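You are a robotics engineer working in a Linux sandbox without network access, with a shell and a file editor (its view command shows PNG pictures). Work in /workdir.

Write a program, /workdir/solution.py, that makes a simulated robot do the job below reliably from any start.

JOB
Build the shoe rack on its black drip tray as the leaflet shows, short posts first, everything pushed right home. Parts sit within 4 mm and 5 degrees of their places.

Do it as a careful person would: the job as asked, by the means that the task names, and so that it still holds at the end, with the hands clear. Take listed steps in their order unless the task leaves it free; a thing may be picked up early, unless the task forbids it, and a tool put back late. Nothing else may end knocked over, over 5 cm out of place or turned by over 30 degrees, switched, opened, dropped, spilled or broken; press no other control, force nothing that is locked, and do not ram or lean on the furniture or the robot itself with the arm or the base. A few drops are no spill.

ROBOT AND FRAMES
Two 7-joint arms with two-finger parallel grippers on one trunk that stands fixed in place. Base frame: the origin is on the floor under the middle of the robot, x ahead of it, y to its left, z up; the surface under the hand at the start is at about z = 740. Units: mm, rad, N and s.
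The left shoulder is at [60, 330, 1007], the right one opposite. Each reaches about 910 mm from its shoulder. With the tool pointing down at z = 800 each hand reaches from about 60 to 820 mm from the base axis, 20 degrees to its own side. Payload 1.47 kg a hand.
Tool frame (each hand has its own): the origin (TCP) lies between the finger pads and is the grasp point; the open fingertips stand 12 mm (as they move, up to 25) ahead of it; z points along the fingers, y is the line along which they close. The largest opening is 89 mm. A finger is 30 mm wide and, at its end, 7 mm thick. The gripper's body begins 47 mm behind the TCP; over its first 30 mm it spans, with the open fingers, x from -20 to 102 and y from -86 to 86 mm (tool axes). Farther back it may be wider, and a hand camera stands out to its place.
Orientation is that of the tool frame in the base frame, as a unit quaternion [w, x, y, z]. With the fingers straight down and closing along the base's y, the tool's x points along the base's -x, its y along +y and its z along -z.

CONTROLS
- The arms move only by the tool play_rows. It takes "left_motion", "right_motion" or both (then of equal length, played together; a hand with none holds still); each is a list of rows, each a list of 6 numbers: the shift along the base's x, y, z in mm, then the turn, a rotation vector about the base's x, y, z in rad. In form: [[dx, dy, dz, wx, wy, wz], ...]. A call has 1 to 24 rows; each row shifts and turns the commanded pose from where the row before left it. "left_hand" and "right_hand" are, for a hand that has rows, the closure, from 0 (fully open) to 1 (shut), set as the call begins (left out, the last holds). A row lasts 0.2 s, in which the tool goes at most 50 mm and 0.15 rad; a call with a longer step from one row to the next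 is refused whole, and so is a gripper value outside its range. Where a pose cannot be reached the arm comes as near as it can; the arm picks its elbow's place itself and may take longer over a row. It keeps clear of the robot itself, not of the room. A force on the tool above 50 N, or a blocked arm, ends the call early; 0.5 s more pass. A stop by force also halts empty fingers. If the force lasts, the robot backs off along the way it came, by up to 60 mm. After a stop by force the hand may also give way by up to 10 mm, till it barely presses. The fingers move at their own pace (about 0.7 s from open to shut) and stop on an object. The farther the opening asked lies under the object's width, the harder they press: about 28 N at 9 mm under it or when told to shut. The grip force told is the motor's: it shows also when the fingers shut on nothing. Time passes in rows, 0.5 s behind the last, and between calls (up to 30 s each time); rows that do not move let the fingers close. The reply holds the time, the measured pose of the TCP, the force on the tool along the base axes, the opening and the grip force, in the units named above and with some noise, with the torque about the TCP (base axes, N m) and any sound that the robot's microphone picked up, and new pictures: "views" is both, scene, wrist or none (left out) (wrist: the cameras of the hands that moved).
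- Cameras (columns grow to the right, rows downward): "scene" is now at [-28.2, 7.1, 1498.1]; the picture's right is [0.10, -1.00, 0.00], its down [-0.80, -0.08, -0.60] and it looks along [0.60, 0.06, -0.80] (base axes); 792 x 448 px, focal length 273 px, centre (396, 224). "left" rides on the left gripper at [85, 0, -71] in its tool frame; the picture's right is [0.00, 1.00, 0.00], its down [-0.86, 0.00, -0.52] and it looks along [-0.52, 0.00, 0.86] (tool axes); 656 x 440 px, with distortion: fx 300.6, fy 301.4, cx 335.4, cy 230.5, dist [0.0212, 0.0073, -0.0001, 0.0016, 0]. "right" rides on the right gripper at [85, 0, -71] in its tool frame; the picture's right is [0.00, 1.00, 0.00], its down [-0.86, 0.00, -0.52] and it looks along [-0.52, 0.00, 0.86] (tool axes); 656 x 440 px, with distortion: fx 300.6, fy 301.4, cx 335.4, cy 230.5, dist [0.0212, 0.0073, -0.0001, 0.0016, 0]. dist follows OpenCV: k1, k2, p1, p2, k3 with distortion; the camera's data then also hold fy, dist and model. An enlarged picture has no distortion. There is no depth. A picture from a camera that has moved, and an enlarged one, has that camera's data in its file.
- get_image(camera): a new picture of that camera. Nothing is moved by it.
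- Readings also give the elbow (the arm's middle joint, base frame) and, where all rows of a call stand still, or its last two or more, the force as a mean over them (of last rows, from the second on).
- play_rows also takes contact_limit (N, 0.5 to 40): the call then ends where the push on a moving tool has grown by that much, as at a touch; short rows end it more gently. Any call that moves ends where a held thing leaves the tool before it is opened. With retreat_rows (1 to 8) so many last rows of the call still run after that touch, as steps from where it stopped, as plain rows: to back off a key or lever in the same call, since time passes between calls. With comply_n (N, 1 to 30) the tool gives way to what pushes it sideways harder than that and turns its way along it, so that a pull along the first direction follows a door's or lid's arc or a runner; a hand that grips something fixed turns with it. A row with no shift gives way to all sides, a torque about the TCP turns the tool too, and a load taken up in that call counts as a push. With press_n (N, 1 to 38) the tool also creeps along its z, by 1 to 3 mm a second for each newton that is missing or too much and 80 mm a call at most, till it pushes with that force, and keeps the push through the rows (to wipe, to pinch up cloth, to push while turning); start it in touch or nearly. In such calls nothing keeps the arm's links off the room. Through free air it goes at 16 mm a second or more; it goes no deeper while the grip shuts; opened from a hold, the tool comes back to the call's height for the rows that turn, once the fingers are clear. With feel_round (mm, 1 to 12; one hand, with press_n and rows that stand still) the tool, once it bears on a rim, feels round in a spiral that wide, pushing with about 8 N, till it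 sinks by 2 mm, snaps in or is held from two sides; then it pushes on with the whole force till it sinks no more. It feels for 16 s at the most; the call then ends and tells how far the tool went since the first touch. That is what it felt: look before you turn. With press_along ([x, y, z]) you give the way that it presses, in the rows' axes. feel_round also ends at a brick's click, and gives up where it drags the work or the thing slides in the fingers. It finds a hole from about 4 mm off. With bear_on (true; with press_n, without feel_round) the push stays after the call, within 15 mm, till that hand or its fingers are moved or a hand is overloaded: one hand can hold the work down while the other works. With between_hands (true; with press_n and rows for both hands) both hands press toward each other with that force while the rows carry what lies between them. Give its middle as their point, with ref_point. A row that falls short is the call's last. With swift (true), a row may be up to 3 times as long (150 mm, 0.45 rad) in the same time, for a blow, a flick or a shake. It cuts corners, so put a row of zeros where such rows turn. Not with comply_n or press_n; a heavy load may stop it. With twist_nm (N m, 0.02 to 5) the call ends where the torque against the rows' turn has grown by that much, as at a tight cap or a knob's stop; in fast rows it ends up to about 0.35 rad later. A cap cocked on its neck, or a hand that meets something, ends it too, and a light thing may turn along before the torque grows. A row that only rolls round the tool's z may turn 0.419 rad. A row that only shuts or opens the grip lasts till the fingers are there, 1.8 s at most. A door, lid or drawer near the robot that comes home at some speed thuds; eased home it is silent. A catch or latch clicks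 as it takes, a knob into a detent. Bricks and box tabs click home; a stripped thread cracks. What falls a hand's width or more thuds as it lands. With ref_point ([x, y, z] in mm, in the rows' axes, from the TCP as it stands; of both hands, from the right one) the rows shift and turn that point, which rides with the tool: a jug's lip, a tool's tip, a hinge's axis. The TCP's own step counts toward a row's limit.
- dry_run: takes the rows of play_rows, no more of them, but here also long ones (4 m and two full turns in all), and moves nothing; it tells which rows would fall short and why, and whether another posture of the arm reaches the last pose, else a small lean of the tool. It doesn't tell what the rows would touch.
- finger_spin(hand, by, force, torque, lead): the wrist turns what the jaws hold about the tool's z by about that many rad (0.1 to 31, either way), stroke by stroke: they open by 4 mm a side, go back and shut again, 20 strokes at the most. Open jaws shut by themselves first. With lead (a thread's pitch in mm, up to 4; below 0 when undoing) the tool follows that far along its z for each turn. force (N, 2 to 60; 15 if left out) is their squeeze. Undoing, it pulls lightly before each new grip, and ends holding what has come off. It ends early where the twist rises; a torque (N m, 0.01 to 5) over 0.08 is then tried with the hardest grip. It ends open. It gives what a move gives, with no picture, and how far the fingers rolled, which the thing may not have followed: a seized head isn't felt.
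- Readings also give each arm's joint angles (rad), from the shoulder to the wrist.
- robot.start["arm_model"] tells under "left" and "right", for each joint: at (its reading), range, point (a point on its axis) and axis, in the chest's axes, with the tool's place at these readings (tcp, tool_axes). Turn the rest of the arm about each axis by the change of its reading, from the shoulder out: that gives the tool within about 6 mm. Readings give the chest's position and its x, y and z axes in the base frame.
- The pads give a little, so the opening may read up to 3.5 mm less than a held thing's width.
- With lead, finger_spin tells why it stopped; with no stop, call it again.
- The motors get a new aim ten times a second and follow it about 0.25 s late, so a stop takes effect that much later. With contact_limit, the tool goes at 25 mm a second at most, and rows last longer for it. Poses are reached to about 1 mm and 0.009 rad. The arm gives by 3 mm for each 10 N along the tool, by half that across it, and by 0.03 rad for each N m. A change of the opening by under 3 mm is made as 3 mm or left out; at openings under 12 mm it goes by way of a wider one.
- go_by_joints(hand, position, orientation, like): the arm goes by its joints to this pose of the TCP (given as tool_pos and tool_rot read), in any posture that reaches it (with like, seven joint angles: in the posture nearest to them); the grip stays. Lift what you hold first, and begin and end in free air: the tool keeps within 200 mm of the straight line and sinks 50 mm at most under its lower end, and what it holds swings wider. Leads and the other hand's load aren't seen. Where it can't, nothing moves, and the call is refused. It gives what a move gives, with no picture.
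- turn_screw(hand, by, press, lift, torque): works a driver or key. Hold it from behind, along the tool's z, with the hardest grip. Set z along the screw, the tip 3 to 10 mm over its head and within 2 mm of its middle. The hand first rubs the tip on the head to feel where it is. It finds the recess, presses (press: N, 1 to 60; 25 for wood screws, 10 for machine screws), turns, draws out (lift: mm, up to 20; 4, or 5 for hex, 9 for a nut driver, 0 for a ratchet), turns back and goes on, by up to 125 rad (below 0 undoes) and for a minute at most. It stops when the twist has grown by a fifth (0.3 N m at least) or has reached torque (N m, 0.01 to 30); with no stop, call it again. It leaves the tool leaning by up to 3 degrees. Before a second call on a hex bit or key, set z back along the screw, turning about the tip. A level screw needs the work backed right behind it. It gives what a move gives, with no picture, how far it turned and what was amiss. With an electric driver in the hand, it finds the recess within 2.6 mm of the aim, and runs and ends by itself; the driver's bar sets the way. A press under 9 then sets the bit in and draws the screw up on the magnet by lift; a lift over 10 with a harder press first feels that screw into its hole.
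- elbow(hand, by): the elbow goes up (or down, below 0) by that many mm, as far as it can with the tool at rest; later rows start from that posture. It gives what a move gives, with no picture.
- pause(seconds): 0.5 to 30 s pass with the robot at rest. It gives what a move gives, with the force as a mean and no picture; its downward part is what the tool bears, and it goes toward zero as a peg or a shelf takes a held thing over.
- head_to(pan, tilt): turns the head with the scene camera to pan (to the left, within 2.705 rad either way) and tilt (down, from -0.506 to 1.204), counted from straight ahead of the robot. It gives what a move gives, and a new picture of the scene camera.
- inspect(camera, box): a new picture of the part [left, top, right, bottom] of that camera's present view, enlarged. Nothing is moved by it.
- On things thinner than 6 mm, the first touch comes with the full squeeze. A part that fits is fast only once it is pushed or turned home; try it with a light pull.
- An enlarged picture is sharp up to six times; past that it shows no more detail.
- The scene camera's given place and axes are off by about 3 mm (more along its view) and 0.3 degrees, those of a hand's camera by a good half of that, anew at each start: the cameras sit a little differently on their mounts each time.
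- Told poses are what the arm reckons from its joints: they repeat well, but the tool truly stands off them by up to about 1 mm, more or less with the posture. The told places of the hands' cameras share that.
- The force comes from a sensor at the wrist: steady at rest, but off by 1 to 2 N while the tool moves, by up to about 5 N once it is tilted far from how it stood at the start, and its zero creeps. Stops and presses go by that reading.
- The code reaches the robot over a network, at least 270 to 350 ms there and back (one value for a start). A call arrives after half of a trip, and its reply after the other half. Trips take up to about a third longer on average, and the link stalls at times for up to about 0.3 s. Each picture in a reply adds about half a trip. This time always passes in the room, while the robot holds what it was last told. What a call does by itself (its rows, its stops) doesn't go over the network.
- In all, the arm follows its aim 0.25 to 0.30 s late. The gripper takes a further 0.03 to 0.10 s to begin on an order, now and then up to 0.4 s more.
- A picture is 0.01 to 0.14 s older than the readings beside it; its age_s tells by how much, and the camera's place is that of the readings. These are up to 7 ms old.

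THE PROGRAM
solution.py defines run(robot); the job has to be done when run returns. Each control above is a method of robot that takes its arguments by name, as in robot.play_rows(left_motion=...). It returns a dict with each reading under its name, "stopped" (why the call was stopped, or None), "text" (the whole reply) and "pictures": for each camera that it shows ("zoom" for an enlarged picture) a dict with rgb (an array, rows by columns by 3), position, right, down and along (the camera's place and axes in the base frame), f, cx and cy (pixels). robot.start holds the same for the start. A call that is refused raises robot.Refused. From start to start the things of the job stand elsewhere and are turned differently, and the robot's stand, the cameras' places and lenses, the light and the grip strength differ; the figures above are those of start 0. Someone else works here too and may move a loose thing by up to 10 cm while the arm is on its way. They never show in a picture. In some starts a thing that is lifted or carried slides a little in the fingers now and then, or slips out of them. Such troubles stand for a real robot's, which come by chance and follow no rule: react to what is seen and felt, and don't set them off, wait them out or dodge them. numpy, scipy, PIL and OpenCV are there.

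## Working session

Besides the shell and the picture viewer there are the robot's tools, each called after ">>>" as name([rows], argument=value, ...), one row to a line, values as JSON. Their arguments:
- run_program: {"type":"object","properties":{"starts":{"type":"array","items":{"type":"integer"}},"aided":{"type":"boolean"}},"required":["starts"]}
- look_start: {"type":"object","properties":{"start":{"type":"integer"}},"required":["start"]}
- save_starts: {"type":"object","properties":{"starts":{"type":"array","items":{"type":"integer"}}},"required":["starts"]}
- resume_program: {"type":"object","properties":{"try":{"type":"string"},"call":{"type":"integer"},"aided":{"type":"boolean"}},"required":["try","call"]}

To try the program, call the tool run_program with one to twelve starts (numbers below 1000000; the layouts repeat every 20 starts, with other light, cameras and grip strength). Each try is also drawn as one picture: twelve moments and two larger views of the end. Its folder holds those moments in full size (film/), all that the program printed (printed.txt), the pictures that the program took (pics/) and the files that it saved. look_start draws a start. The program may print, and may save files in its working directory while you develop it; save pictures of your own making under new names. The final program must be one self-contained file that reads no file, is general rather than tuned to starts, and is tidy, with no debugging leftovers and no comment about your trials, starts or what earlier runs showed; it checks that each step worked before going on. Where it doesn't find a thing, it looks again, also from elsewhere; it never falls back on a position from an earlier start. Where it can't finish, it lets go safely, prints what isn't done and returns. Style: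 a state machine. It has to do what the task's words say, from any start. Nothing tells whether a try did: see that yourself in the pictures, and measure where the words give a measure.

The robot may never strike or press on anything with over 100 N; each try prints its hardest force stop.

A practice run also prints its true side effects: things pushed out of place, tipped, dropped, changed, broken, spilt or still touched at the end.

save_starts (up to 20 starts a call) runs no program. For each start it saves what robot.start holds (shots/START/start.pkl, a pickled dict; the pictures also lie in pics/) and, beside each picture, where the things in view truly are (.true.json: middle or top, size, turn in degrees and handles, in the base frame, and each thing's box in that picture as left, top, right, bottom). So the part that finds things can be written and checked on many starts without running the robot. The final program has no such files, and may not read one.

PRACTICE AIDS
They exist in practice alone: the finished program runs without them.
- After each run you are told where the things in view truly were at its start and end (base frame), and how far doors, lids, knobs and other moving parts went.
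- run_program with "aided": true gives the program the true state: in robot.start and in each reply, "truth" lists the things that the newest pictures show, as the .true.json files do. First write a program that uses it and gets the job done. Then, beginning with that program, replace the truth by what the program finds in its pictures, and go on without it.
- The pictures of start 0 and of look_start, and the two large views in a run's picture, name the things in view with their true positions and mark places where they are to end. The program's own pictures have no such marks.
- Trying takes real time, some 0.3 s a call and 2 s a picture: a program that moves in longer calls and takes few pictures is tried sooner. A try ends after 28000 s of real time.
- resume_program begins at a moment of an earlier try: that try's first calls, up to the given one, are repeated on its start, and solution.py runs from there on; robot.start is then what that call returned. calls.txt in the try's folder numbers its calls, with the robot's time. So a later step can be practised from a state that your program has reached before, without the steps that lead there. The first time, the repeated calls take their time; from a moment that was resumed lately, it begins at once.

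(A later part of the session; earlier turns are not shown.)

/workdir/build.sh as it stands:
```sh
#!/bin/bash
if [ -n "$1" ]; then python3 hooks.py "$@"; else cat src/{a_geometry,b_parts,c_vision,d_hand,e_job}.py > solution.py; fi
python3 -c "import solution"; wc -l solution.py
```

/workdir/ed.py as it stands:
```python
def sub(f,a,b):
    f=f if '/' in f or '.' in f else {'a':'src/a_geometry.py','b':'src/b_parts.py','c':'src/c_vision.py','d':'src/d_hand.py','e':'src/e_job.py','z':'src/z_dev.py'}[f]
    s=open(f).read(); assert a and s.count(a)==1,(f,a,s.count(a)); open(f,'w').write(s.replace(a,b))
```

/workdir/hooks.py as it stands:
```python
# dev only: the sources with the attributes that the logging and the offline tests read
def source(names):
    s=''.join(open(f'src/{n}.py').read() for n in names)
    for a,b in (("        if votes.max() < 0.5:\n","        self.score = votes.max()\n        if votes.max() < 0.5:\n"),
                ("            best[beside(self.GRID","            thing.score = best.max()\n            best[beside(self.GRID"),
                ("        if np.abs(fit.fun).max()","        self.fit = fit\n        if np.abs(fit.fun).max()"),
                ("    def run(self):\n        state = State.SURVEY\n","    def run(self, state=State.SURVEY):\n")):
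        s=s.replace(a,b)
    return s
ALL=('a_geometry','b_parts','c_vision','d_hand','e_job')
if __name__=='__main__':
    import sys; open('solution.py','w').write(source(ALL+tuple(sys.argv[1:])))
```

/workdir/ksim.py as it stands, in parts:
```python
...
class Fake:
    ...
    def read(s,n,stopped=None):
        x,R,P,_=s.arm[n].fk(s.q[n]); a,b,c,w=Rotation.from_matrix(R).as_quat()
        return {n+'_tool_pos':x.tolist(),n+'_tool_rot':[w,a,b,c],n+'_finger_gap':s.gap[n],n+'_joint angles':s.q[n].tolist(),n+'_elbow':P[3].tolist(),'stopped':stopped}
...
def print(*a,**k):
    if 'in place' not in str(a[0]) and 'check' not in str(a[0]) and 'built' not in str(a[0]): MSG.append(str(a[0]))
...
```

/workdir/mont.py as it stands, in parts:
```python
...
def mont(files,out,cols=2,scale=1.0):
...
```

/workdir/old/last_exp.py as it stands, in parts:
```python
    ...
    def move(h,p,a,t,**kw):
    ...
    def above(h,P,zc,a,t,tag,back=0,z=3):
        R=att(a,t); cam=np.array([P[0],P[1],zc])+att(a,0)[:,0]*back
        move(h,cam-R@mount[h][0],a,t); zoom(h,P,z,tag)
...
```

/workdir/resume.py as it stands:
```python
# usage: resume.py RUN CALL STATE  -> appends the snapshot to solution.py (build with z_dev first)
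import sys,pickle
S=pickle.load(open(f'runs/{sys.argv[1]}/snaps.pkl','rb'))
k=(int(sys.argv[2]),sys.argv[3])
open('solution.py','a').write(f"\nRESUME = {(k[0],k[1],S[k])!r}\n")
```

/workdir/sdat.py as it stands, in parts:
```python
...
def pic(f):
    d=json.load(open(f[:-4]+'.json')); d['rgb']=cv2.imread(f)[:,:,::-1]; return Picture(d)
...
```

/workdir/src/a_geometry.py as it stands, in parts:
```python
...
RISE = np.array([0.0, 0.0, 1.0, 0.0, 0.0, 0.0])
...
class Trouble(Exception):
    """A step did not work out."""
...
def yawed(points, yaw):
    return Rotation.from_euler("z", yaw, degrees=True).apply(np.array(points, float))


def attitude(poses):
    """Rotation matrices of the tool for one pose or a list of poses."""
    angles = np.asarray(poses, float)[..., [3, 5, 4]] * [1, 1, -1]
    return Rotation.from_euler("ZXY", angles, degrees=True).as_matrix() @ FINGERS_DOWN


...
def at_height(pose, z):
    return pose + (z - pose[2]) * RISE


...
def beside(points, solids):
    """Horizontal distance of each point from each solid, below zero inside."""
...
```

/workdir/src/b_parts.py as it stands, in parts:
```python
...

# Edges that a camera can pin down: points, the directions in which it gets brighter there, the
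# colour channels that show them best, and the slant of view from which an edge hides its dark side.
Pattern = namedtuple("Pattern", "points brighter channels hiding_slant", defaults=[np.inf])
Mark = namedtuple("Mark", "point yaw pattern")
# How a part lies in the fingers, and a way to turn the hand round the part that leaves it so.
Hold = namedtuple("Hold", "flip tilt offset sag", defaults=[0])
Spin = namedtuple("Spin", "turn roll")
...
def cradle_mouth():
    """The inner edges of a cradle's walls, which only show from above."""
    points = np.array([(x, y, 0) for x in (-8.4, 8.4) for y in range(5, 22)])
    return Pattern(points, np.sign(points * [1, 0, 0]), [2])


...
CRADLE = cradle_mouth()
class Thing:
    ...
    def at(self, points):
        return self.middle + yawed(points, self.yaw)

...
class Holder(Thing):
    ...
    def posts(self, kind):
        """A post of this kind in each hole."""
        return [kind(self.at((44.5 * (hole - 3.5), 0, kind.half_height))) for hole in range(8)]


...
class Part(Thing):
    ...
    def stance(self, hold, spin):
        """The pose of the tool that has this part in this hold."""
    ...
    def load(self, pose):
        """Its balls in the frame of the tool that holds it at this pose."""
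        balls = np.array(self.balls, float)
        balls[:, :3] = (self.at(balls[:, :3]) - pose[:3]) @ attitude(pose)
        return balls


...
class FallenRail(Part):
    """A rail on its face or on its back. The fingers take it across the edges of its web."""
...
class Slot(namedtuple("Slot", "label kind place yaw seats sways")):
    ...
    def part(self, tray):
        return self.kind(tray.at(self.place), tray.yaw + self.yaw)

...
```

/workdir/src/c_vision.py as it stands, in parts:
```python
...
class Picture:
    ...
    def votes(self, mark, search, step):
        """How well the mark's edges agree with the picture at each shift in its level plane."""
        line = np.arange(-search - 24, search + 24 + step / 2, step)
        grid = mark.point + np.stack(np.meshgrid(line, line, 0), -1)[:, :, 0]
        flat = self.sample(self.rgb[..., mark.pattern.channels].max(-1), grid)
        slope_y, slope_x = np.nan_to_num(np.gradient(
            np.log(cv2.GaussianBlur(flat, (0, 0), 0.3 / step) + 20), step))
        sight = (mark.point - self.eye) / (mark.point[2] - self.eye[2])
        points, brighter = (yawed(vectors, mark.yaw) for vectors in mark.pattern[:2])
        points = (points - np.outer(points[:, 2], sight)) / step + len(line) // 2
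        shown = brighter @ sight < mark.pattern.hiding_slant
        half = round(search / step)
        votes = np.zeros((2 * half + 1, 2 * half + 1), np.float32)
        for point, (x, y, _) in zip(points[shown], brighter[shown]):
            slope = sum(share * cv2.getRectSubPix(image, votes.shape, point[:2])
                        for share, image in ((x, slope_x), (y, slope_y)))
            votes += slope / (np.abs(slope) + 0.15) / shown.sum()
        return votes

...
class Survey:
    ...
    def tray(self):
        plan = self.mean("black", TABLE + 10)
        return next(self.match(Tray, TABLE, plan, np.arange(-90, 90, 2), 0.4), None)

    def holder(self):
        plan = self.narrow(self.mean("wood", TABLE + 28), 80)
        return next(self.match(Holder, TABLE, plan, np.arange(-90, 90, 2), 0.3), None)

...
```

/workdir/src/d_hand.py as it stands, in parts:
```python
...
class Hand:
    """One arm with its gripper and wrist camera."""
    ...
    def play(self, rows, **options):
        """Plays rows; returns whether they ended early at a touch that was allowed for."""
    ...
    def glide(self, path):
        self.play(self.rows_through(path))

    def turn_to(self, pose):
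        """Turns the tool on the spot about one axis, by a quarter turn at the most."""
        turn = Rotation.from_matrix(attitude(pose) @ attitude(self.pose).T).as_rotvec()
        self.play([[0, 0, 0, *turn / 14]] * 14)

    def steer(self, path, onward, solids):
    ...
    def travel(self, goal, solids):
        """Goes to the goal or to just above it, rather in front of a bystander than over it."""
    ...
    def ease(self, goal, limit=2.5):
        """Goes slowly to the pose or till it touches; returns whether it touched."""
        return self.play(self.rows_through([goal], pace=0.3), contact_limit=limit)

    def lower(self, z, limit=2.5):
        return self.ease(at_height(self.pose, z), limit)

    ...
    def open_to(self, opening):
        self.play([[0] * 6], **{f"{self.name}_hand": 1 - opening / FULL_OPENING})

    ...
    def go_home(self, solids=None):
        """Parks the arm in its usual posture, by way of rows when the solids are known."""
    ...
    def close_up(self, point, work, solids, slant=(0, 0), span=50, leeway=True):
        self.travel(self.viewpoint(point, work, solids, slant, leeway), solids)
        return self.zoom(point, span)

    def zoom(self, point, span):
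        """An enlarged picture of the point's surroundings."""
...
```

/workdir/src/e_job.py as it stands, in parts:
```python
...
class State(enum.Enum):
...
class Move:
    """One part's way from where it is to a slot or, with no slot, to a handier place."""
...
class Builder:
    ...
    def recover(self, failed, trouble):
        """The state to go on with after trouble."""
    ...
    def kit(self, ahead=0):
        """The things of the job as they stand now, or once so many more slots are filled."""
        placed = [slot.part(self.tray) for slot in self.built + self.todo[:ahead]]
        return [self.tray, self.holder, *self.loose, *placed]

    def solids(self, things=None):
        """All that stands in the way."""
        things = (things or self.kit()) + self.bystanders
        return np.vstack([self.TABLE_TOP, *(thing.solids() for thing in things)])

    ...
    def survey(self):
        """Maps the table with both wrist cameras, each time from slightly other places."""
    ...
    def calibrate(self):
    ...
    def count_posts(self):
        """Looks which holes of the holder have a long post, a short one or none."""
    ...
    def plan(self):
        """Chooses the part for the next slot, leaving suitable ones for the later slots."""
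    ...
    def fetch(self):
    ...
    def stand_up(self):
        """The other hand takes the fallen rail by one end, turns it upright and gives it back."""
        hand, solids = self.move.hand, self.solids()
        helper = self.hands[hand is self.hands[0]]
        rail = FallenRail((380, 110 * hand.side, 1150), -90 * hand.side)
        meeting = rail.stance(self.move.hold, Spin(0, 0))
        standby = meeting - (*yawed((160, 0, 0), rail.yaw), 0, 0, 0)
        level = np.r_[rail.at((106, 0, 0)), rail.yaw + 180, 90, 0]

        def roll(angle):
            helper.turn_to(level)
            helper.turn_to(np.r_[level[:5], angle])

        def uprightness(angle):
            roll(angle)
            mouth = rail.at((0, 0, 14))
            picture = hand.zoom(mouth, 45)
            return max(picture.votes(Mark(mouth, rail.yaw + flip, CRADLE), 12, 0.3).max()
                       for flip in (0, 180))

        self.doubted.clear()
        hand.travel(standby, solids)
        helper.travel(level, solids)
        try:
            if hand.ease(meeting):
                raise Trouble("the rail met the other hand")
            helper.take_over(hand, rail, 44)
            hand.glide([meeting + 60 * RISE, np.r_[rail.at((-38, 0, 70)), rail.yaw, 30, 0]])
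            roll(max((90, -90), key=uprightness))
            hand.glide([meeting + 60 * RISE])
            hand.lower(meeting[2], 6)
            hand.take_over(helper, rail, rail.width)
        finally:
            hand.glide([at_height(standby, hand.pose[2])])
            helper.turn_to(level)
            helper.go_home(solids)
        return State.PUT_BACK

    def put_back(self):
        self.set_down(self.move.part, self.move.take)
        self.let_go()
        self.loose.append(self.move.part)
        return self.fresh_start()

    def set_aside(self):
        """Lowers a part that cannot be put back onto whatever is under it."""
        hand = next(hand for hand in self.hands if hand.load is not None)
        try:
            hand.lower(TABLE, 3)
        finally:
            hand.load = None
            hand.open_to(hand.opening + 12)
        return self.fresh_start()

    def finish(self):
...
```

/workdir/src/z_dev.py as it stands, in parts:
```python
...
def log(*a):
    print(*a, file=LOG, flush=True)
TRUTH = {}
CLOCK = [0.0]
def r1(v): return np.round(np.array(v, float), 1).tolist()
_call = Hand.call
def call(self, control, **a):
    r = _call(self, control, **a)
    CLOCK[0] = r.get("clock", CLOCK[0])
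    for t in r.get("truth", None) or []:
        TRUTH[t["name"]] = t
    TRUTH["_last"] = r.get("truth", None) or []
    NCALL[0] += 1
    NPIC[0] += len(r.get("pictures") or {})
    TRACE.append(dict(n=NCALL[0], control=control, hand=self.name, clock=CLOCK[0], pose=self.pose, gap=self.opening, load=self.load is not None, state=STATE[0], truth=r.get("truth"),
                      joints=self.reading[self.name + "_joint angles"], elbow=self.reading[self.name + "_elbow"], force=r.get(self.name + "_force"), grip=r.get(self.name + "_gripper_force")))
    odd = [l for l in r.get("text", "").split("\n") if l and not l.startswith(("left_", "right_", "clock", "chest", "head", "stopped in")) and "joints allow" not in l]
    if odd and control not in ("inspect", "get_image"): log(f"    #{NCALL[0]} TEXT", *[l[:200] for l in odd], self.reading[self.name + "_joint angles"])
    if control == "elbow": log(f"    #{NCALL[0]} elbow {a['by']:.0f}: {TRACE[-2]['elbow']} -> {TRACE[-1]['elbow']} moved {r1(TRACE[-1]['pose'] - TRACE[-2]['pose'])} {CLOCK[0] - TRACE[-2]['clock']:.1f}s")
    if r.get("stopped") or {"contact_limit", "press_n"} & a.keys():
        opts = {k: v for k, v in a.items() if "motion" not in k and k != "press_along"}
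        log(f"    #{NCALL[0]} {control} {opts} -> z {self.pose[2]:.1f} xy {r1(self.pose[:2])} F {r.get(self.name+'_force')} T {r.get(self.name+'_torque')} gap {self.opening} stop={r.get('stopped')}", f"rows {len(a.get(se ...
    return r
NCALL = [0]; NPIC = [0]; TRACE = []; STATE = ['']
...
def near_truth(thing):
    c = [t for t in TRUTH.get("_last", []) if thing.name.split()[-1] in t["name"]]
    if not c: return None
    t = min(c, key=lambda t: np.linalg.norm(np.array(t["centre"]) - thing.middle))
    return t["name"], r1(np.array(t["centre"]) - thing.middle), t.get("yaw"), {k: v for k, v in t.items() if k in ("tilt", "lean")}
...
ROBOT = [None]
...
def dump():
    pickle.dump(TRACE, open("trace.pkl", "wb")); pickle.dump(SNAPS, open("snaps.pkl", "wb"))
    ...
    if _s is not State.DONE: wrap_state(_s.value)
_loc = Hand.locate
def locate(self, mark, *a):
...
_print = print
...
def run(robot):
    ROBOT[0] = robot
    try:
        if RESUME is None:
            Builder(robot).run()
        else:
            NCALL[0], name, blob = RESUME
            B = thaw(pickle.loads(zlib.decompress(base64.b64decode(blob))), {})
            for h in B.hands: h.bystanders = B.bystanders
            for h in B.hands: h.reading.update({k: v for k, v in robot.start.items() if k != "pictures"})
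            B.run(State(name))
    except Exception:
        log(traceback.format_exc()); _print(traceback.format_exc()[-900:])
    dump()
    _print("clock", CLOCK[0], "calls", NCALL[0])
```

```bash
cd /workdir && cat > tmp/e68.py <<'EOF'
from ed import sub
sub('e','FallenRail((380, 110 * hand.side, 1150), -90 * hand.side)','FallenRail((400, 100 * hand.side, 1200), -55 * hand.side)')
sub('z','''    r = _call(self, control, **a)
''','''    try: r = _call(self, control, **a)
    except Trouble as e:
        if "refused" not in str(e): NCALL[0] += 1
        raise
''')
sub('z','''            for h in B.hands: h.bystanders = B.bystanders
''','''            for h in B.hands: h.bystanders = B.bystanders
            if not hasattr(B, "doubted"): B.doubted = []
''')
sub('z','''_loc = Hand.locate''','''_votes = Picture.votes
def votes(self, mark, *a):
    v = _votes(self, mark, *a)
    if mark.pattern is CRADLE: log(f"    #{NCALL[0]} cradle {v.max():.2f} at", ((np.array(np.unravel_index(v.argmax(), v.shape))[::-1] - len(v) // 2) * a[1]).round(1))
    return v
Picture.votes = votes
_take = Hand.take_over
def take_over(self, other, part, width):
    log(f"    #{NCALL[0]} take_over {self.name}", r1(self.pose), near_truth(part), other.reading[other.name + "_force"])
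    _take(self, other, part, width)
    log(f"    #{NCALL[0]} taken gap {self.opening}", near_truth(part), self.reading[self.name + "_force"], self.reading[self.name + "_torque"])
Hand.take_over = take_over
_loc = Hand.locate''')
EOF
python3 -c "exec(open('tmp/e68.py').read())"; ./build.sh z_dev && python3 resume.py 022_start457 189 survey
```

```text
1634 solution.py
```

>>> resume_program(try="022_start457", call=190, aided=true)

```text
start 457: the program ran to its end; ended at 1477 s after 622 calls; force stops 0; side effects: none; picture: runs/023_start457/film.png
truly, at the start (base frame, mm): rack drip tray middle [499.0, 63.0, 754.0], turned -83.0 degrees; short post middle [275.0, 124.0, 775.0], turned -89.0 degrees; short post middle [275.0, 79.0, 775.0], turned -89.0 degrees; short post middle [276.0, 35.0, 775.0], turned -89.0 degrees; short post middle [277.0, -10.0, 775.0], turned -89.0 degrees; side rail middle [487.0, 304.0, 762.0], turned -90.0 degrees; side rail middle [303.0, 508.0, 762.0], turned 25.0 degrees; shelf tube middle [474.0, -222.0, 760.0], turned -17.0 degrees; shelf tube middle [461.0, -263.0, 760.0], turned -17.0 degrees; shelf tube middle [448.0, -304.0, 760.0], turned -17.0 degrees; long post middle [272.0, 302.0, 815.0], turned -89.0 degrees; long post middle [273.0, 257.0, 815.0], turned -89.0 degrees; long post middle [274.0, 213.0, 815.0], turned -89.0 degrees; long post middle [274.0, 168.0, 815.0], turned -89.0 degrees; side rail middle [510.0, 420.0, 762.0], turned -67.0 degrees; side rail middle [637.0, 547.0, 762.0], turned 71.0 degrees
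truly, at the end (base frame, mm): rack drip tray middle [498.0, 63.0, 754.0], turned -83.0 degrees; short post middle [614.0, -85.0, 779.0], turned -129.0 degrees; short post middle [419.0, -108.0, 779.0], turned -112.0 degrees; side rail middle [480.0, 217.0, 816.0], turned -83.0 degrees; side rail middle [516.0, -92.0, 816.0], turned 97.0 degrees; shelf tube middle [498.0, 63.0, 820.0], turned 97.0 degrees; shelf tube middle [439.0, 56.0, 820.0], turned 97.0 degrees; shelf tube middle [558.0, 70.0, 974.0], turned 97.0 degrees; long post middle [577.0, 232.0, 893.0], turned 8.0 degrees; long post middle [382.0, 211.0, 893.0], turned -38.0 degrees; long post middle [419.0, -107.0, 893.0], turned -113.0 degrees; long post middle [613.0, -85.0, 893.0], turned -128.0 degrees; side rail middle [515.0, -91.0, 970.0], turned 97.0 degrees; side rail middle [480.0, 217.0, 970.0], turned -84.0 degrees; shelf tube middle [438.0, 57.0, 974.0], turned 97.0 degrees; shelf tube middle [498.0, 63.0, 974.0], turned 97.0 degrees
fetch: nothing is to be seen where expected at [524. 536. 784.]
The rack is built.
clock 1477.0 calls 811
```

```bash
cd /workdir && grep -n -B8 -A32 "stand_up" runs/023_start457/log.txt | cut -c1-210 | head -60; ls runs/023_start457/pics | head -70 | tr '\n' ' '
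```

```text
285-  >>    check [0.4 2.2 1.4]
286-  >> upper right rail: in place
287-  truth ('side rail', [-0.1, 4.9, 0.0], 97.0, {'tilt': 0})
288-[1016s #585] plan
289-  move None left Hold(flip=0, tilt=25, offset=0, sag=0) [618.0, 504.0, 757.0] 156 Spin(turn=180, roll=0) -> [618.0, 504.0, 757.0] Spin(turn=180, roll=0) 3.5
290-[1016s #585] fetch
291-    #590 play_rows {'contact_limit': 6} -> z 772.0 xy [614.6, 505.0] F [0.2, -0.3, -0.2] T [0.06, 0.04, 0.06] gap 42.4 stop=None rows 5
292-  part was [618.0, 504.0, 757.0] 156.0 gap 27.9
293:[1032s #592] stand_up
294-    #597 play_rows {'contact_limit': 2.5} -> z 1215.0 xy [398.5, 102.8] F [-0.3, 0.1, -0.8] T [-0.01, -0.04, 0.04] gap 27.9 stop=None rows 16
295-    #597 take_over right [460.5, 12.5, 1200.2, 124.6, 90.0, 0.0] ('side rail', [0.0, 0.0, -4.0], 101.0, {'tilt': 89}) [-0.3, 0.1, -0.8]
296-    #599 taken gap 44.1 ('side rail', [0.0, 0.0, -5.0], 103.0, {'tilt': 89}) [0.0, -1.0, -0.1] [0.02, 0.0, -0.04]
297-    #603 cradle 0.31 at [-12.   11.1]
298-    #603 cradle 0.17 at [11.7 -8.4]
299-    #606 cradle 0.14 at [ 0.  -3.6]
300-    #606 cradle 0.16 at [-11.4  -8.7]
301-    #610 play_rows {'contact_limit': 6} -> z 1214.0 xy [398.4, 102.9] F [-0.5, 0.0, -0.6] T [0.01, -0.07, 0.06] gap 60.1 stop=None rows 6
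302-    #610 take_over left [398.4, 102.9, 1214.0, -55.2, 25.2, -0.1] ('side rail', [-8.0, -6.0, 0.0], 39.0, {'tilt': 0}) [0.1, -0.8, -0.4]
303-    #612 taken gap 26.5 ('side rail', [-4.0, -3.0, -1.0], 36.0, {'tilt': 0}) [-1.9, -0.5, -0.2] [0.05, -0.1, 0.25]
304-[1108s #618] put_back
305-  set_down at [614.8, 505.4, 771.5, 336.0, 25.0, 0.0] shift [0.0, 0.0] yaw 0.0 pinch 0.0
306-    #620 play_rows {'contact_limit': 2.5} -> z 776.5 xy [615.3, 504.9] F [0.0, -0.2, -0.3] T [0.06, 0.0, 0.06] gap 26.0 stop=None rows 24
307-    #621 play_rows {'contact_limit': 2.5} -> z 776.5 xy [615.6, 504.8] F [-0.5, -0.1, -0.5] T [-0.01, -0.11, 0.04] gap 26.0 stop=stopped in row 1 (left hand): the force on the tool changed by as much as was
308-  height 5.0 pose off [0.8, -0.6, 5.0, -0.0, -0.1, -0.1]
309-[1126s #622] survey
310-  tray [498.0, 63.1, 740.0] 6.498656402410345 holder [276.0, 146.0, 740.0] -90.0 edge 677.0
311-   side rail [616.0, 494.0, 762.0] 336.0 0.78
312-   shelf tube [422.0, -386.0, 760.0] -18.0 0.71
313-   shelf tube [434.0, -344.0, 760.0] -18.0 0.58
314-   shelf tube [448.0, -304.0, 760.0] -18.0 0.57
315-   leaflet [696.0, 86.0, 740.0] 2.0 0.57
316-   spool of thread [856.0, 534.0, 740.0] 0.0 0.58
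317-[1164s #648] calibrate
318-[1164s #648] count_posts
319-  posts []
320-[1164s #648] plan
321-  move upper left rail left Hold(flip=0, tilt=12, offset=0, sag=0) [616.0, 494.0, 762.0] 336 Spin(turn=0, roll=0) -> [479.9, 222.0, 970.0] Spin(turn=0, roll=0) 1.8
322-[1164s #648] fetch
323-    #654 sight [525.0, 535.5, 784.0] off [-1.5, 1.6] slant [0.03, 0.0] h 135 score 0.78 tilt 30 pic 111
324-    #656 sight [704.6, 456.7, 784.0] off [-0.9, 2.6] slant [0.02, 0.01] h 134 score 0.78 tilt 30 pic 112
325-    #660 play_rows {'contact_limit': 6} -> z 777.3 xy [617.2, 505.0] F [0.0, -0.1, -0.1] T [0.04, 0.02, 0.03] gap 32.8 stop=None rows 5
230_left.json 230_left.png 232_left.json 232_left.png 234_left.json 234_left.png 236_left.json 236_left.png 239_left.json 239_left.png 241_left.json 241_left.png 244_right.json 244_right.png 246_right.json 246_right.png 248_right.json 248_right.png 250_right.json 250_right.png 260_zoom.json 260_zoom.png 262_zoom.json 262_zoom.png 264_zoom.json 264_zoom.png 266_zoom.json 266_zoom.png 268_zoom.json 268_zoom.png 270_zoom.json 270_zoom.png 272_zoom.json 272_zoom.png 274_zoom.json 274_zoom.png 280_zoom.json 280_zoom.png 282_zoom.json 282_zoom.png 292_zoom.json 292_zoom.png 294_zoom.json 294_zoom.png 303_zoom.json 303_zoom.png 305_zoom.json 305_zoom.png 307_zoom.json 307_zoom.png 309_zoom.json 309_zoom.png 314_zoom.json 314_zoom.png 316_zoom.json 316_zoom.png 326_zoom.json 326_zoom.png 328_zoom.json 328_zoom.png 336_zoom.json 336_zoom.png 338_zoom.json 338_zoom.png 340_zoom.json 340_zoom.png 342_zoom.json 342_zoom.png 347_zoom.json 347_zoom.png 
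```

```bash
cd /workdir && ls runs/023_start457/pics | grep png | awk -F_ '$1>600 && $1<860' | tr '\n' ' '; python3 - <<'EOF'
import glob,json,mont
F=sorted(glob.glob('runs/023_start457/pics/*zoom.png')); F=[f for f in F if json.load(open(f[:-4]+'.json'))['position'][2]>1300]; print(F)
mont.mont(F,'tmp/m.png',2,0.9)
EOF
```

```text
606_zoom.png 609_zoom.png 619_zoom.png 622_zoom.png 635_zoom.png 637_zoom.png 639_zoom.png 641_zoom.png 660_zoom.png 663_zoom.png 686_left.png 688_left.png 690_left.png 692_left.png 694_left.png 696_left.png 699_right.png 701_right.png 703_right.png 705_right.png 713_zoom.png 715_zoom.png 725_zoom.png 727_zoom.png 737_zoom.png 739_zoom.png 741_zoom.png 743_zoom.png 749_zoom.png 752_zoom.png 760_zoom.png 762_zoom.png 764_zoom.png 766_zoom.png 780_zoom.png 782_zoom.png 787_zoom.png 790_zoom.png 799_zoom.png 801_zoom.png 803_zoom.png 805_zoom.png 819_zoom.png 821_zoom.png 827_zoom.png 829_zoom.png 838_zoom.png 840_zoom.png 842_zoom.png 844_zoom.png 859_zoom.png ['runs/023_start457/pics/660_zoom.png', 'runs/023_start457/pics/663_zoom.png']
```

View /workdir/tmp/m.png

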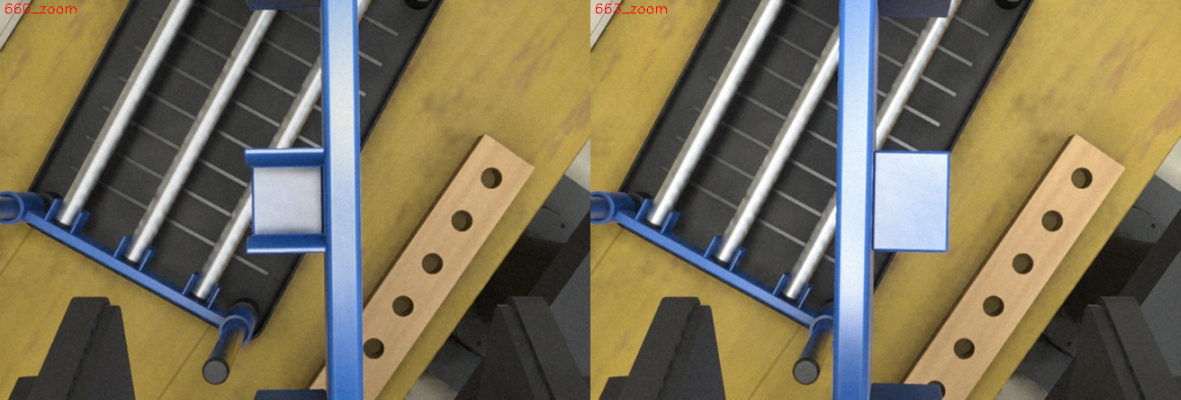

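```bash
cd /workdir && cat > tmp/e69.py <<'EOF'
from ed import sub
sub('b','''# Edges that a camera can pin down: points, the directions in which it gets brighter there, the
# colour channels that show them best, and the slant of view from which an edge hides its dark side.
Pattern = namedtuple("Pattern", "points brighter channels hiding_slant", defaults=[np.inf])
''','''# Edges that a camera can pin down: points, the directions in which it gets brighter there, the
# colour channels that show them best, the slant of view from which an edge hides its dark side,
# and whether glare may swap bright and dark.
Pattern = namedtuple("Pattern", "points brighter channels hiding_slant glossy",
                     defaults=[np.inf, False])
''')
sub('b','''    """The inner edges of a cradle's walls, which only show from above."""
    points = np.array([(x, y, 0) for x in (-8.4, 8.4) for y in range(5, 22)])
    return Pattern(points, np.sign(points * [1, 0, 0]), [2])
''','''    """A cradle on its web, with the inner edges of its walls, which only show from above."""
    walls = [(x, y, 0, 1, 0, 0) for x in (-11.4, -8.4, -7.6, 7.6, 8.4, 11.4) for y in range(6, 22, 2)]
    web = [(x, y, 0, 0, 1, 0) for x in (-20, -16, 16, 20) for y in (-4, 4)]
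    return Pattern(*np.hsplit(np.array(walls + web), 2), [2], glossy=True)
''')
sub('c','''            votes += slope / (np.abs(slope) + 0.15) / shown.sum()
''','''            vote = slope / (np.abs(slope) + 0.15)
            votes += (np.abs(vote) if mark.pattern.glossy else vote) / shown.sum()
''')
sub('d','''    def turn_to(self, pose):
        """Turns the tool on the spot about one axis, by a quarter turn at the most."""
        turn = Rotation.from_matrix(attitude(pose) @ attitude(self.pose).T).as_rotvec()
        self.play([[0, 0, 0, *turn / 14]] * 14)
''','''    def roll_to(self, roll):
        """Turns the level tool about its fingers."""
        turn = np.radians(roll - self.pose[5])
        count = int(abs(turn) / 0.3) + 1
        self.play([[0, 0, 0, *attitude(self.pose)[:, 2] * turn / count]] * count)
''')
s=open('src/e_job.py').read()
a=s.index('        level = np.r_[rail.at((106'); b=s.index('    def put_back(self):')
new='''        self.doubted.clear()
        hand.travel(standby, solids)
        helper.travel(np.r_[rail.at((106, 0, 0)), rail.yaw + 180, 90, 0], solids)
        try:
            if hand.ease(meeting):
                raise Trouble("the rail met the other hand")
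            helper.take_over(hand, rail, 44)
            hand.glide([meeting + 60 * RISE, np.r_[rail.at((-38, 0, 70)), rail.yaw, 30, 0]])
            rail = self.turn_up(rail, helper)
            meeting = rail.stance(self.move.hold, Spin(0, 0))
            hand.glide([meeting + 60 * RISE])
            hand.lower(meeting[2], 6)
            hand.take_over(helper, rail, rail.width)
        finally:
            hand.glide([at_height(standby, hand.pose[2])])
            helper.roll_to(0)
            helper.go_home(solids)
        return State.PUT_BACK

    def turn_up(self, rail, helper):
        """Rolls the rail to the side on which its cradles open upward; returns where it is then."""
        options = []
        for roll in (90, -90):
            helper.roll_to(roll)
            picture = self.move.hand.zoom(rail.middle, 50)
            for droop, flip in itertools.product(range(-12, 13, 2), (0, 180)):
                guess = FallenRail(rail.at((98, 0, 0) - yawed((98, 0, 0), droop)), rail.yaw + droop)
                mouth = Mark(guess.at(yawed((0, -5, 14), flip)), guess.yaw + flip, CRADLE)
                options.append((picture.votes(mouth, 7, 0.25).max(), roll, guess))
        _, roll, rail = max(options, key=lambda option: option[0])
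        helper.roll_to(roll)
        return rail

'''
open('src/e_job.py','w').write(s[:a]+new+s[b:])
sub('z','''    if mark.pattern is CRADLE: log(f"    #{NCALL[0]} cradle {v.max():.2f} at", ((np.array(np.unravel_index(v.argmax(), v.shape))[::-1] - len(v) // 2) * a[1]).round(1))
''','''    if mark.pattern is CRADLE:
        CR.append((round(float(v.max()), 2), mark.yaw, ((np.array(np.unravel_index(v.argmax(), v.shape))[::-1] - len(v) // 2) * a[1]).round(1).tolist()))
        if len(CR) == 26: log(f"    #{NCALL[0]} cradle", max(CR[::2]), max(CR[1::2])); CR.clear()
''')
sub('z','_votes = Picture.votes','_votes = Picture.votes; CR = []')
EOF
python3 -c "exec(open('tmp/e69.py').read())"; cat > t_cr.py <<'EOF'
from sdat import *
import sys
def scores(P,side=1):
    rail=FallenRail((400,100*side,1200),-55*side); o=[]
    for droop, flip in itertools.product(range(-12, 13, 2), (0, 180)):
        guess = FallenRail(rail.at((98, 0, 0) - yawed((98, 0, 0), droop)), rail.yaw + droop)
        o.append((round(float(P.votes(Mark(guess.at(yawed((0, -5, 14), flip)), guess.yaw + flip, CRADLE), 7, 0.25).max()),2),droop,flip))
    return max(o[::2]),max(o[1::2])
def files(run): return sorted((f for f in glob.glob(f'{run}/pics/*zoom.png') if json.load(open(f[:-4]+'.json'))['position'][2]>1330),key=lambda f:int(os.path.basename(f).split('_')[0]))
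if __name__=='__main__':
  for run in sys.argv[1:]:
    for f in files(run): print(f[5:],scores(pic(f)))
EOF
python3 t_cr.py runs/023_start457
cat > src/x_fall.py <<'EOF'


def run(robot):
    ROBOT[0] = robot
    B = Builder(robot)
    try:
        B.survey(); B.calibrate(); B.count_posts()
        hand, rng = B.hands[0], np.random.default_rng(int(abs(B.tray.middle[0] * 7 + B.tray.middle[1])))
        B.todo = [s for s in B.todo if s.kind is Rail]
        for n in range(2):
            rails = [p for p in B.loose if type(p) is Rail]
            def room(r):
                others = [t for t in B.kit() if t is not r]
                return min(beside(r.at([(x, 0, 0) for x in range(-100, 101, 20)]), B.solids(others)[1:]).min(), B.map.left_edge - r.middle[1] + 20)
            for rail in sorted(rails, key=room, reverse=True):
                grips = B.grips(rail)
                keys = sorted((k for k in grips if k[0] is hand and k[1].offset == 0), key=lambda k: grips[k][0])
                if keys: break
            key = keys[0]
            B.move = move = Move(0, hand, key[1], rail, grips[key][1], rail, grips[key][1])
            B.fetch()
            pose = rail.stance(move.hold, move.take)
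            roll = (42, -42)[(n + rng.integers(2)) % 2]
            hand.glide([pose + 30 * RISE]); hand.glide([np.r_[pose[:2], pose[2] + 30, pose[3:5], roll]])
            hand.lower(pose[2] - 5)
            hand.load = None; hand.open_to(50); hand.glide([hand.pose + 100 * RISE]); hand.glide([pose + 150 * RISE])
            log("LAID", roll, near_truth(rail))
            B.survey(); B.loose += B.holder.posts(LongPost)
            B.doubted += [r.middle for r in B.loose if type(r) is Rail and np.linalg.norm(r.middle - rail.middle) < 45]
            B.survey(); B.loose += B.holder.posts(LongPost)
            state = B.plan()
            if type(B.move.part) is not FallenRail: _print("no fallen rail planned"); continue
            while state is not State.SURVEY:
                try: state = getattr(B, state.value)()
                except Trouble as t: _print(state, t); state = B.recover(state, t)
            B.survey(); B.loose += B.holder.posts(LongPost)
            move.hand.glide([move.hand.home])
            T = [t for t in TRUTH["_last"] if "rail" in t["name"]]
            _print("roll", roll, "then", near_truth(move.part))
            found = min((r for r in B.loose if type(r) is Rail), key=lambda r: np.linalg.norm(r.middle - move.part.middle))
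            hand.close_up(found.middle, np.r_[found.middle, 0, 20, 0], B.solids(), slant=(-0.3, 0), span=50)
    except Exception:
        _print(traceback.format_exc()[-700:])
    dump()
    _print("clock", CLOCK[0], "calls", NCALL[0])
EOF
./build.sh z_dev x_fall
```

```text
023_start457/pics/660_zoom.png ((0.59, 2, 0), (0.54, 0, 180))
023_start457/pics/663_zoom.png ((0.46, -2, 0), (0.42, -10, 180))
1688 solution.py
```

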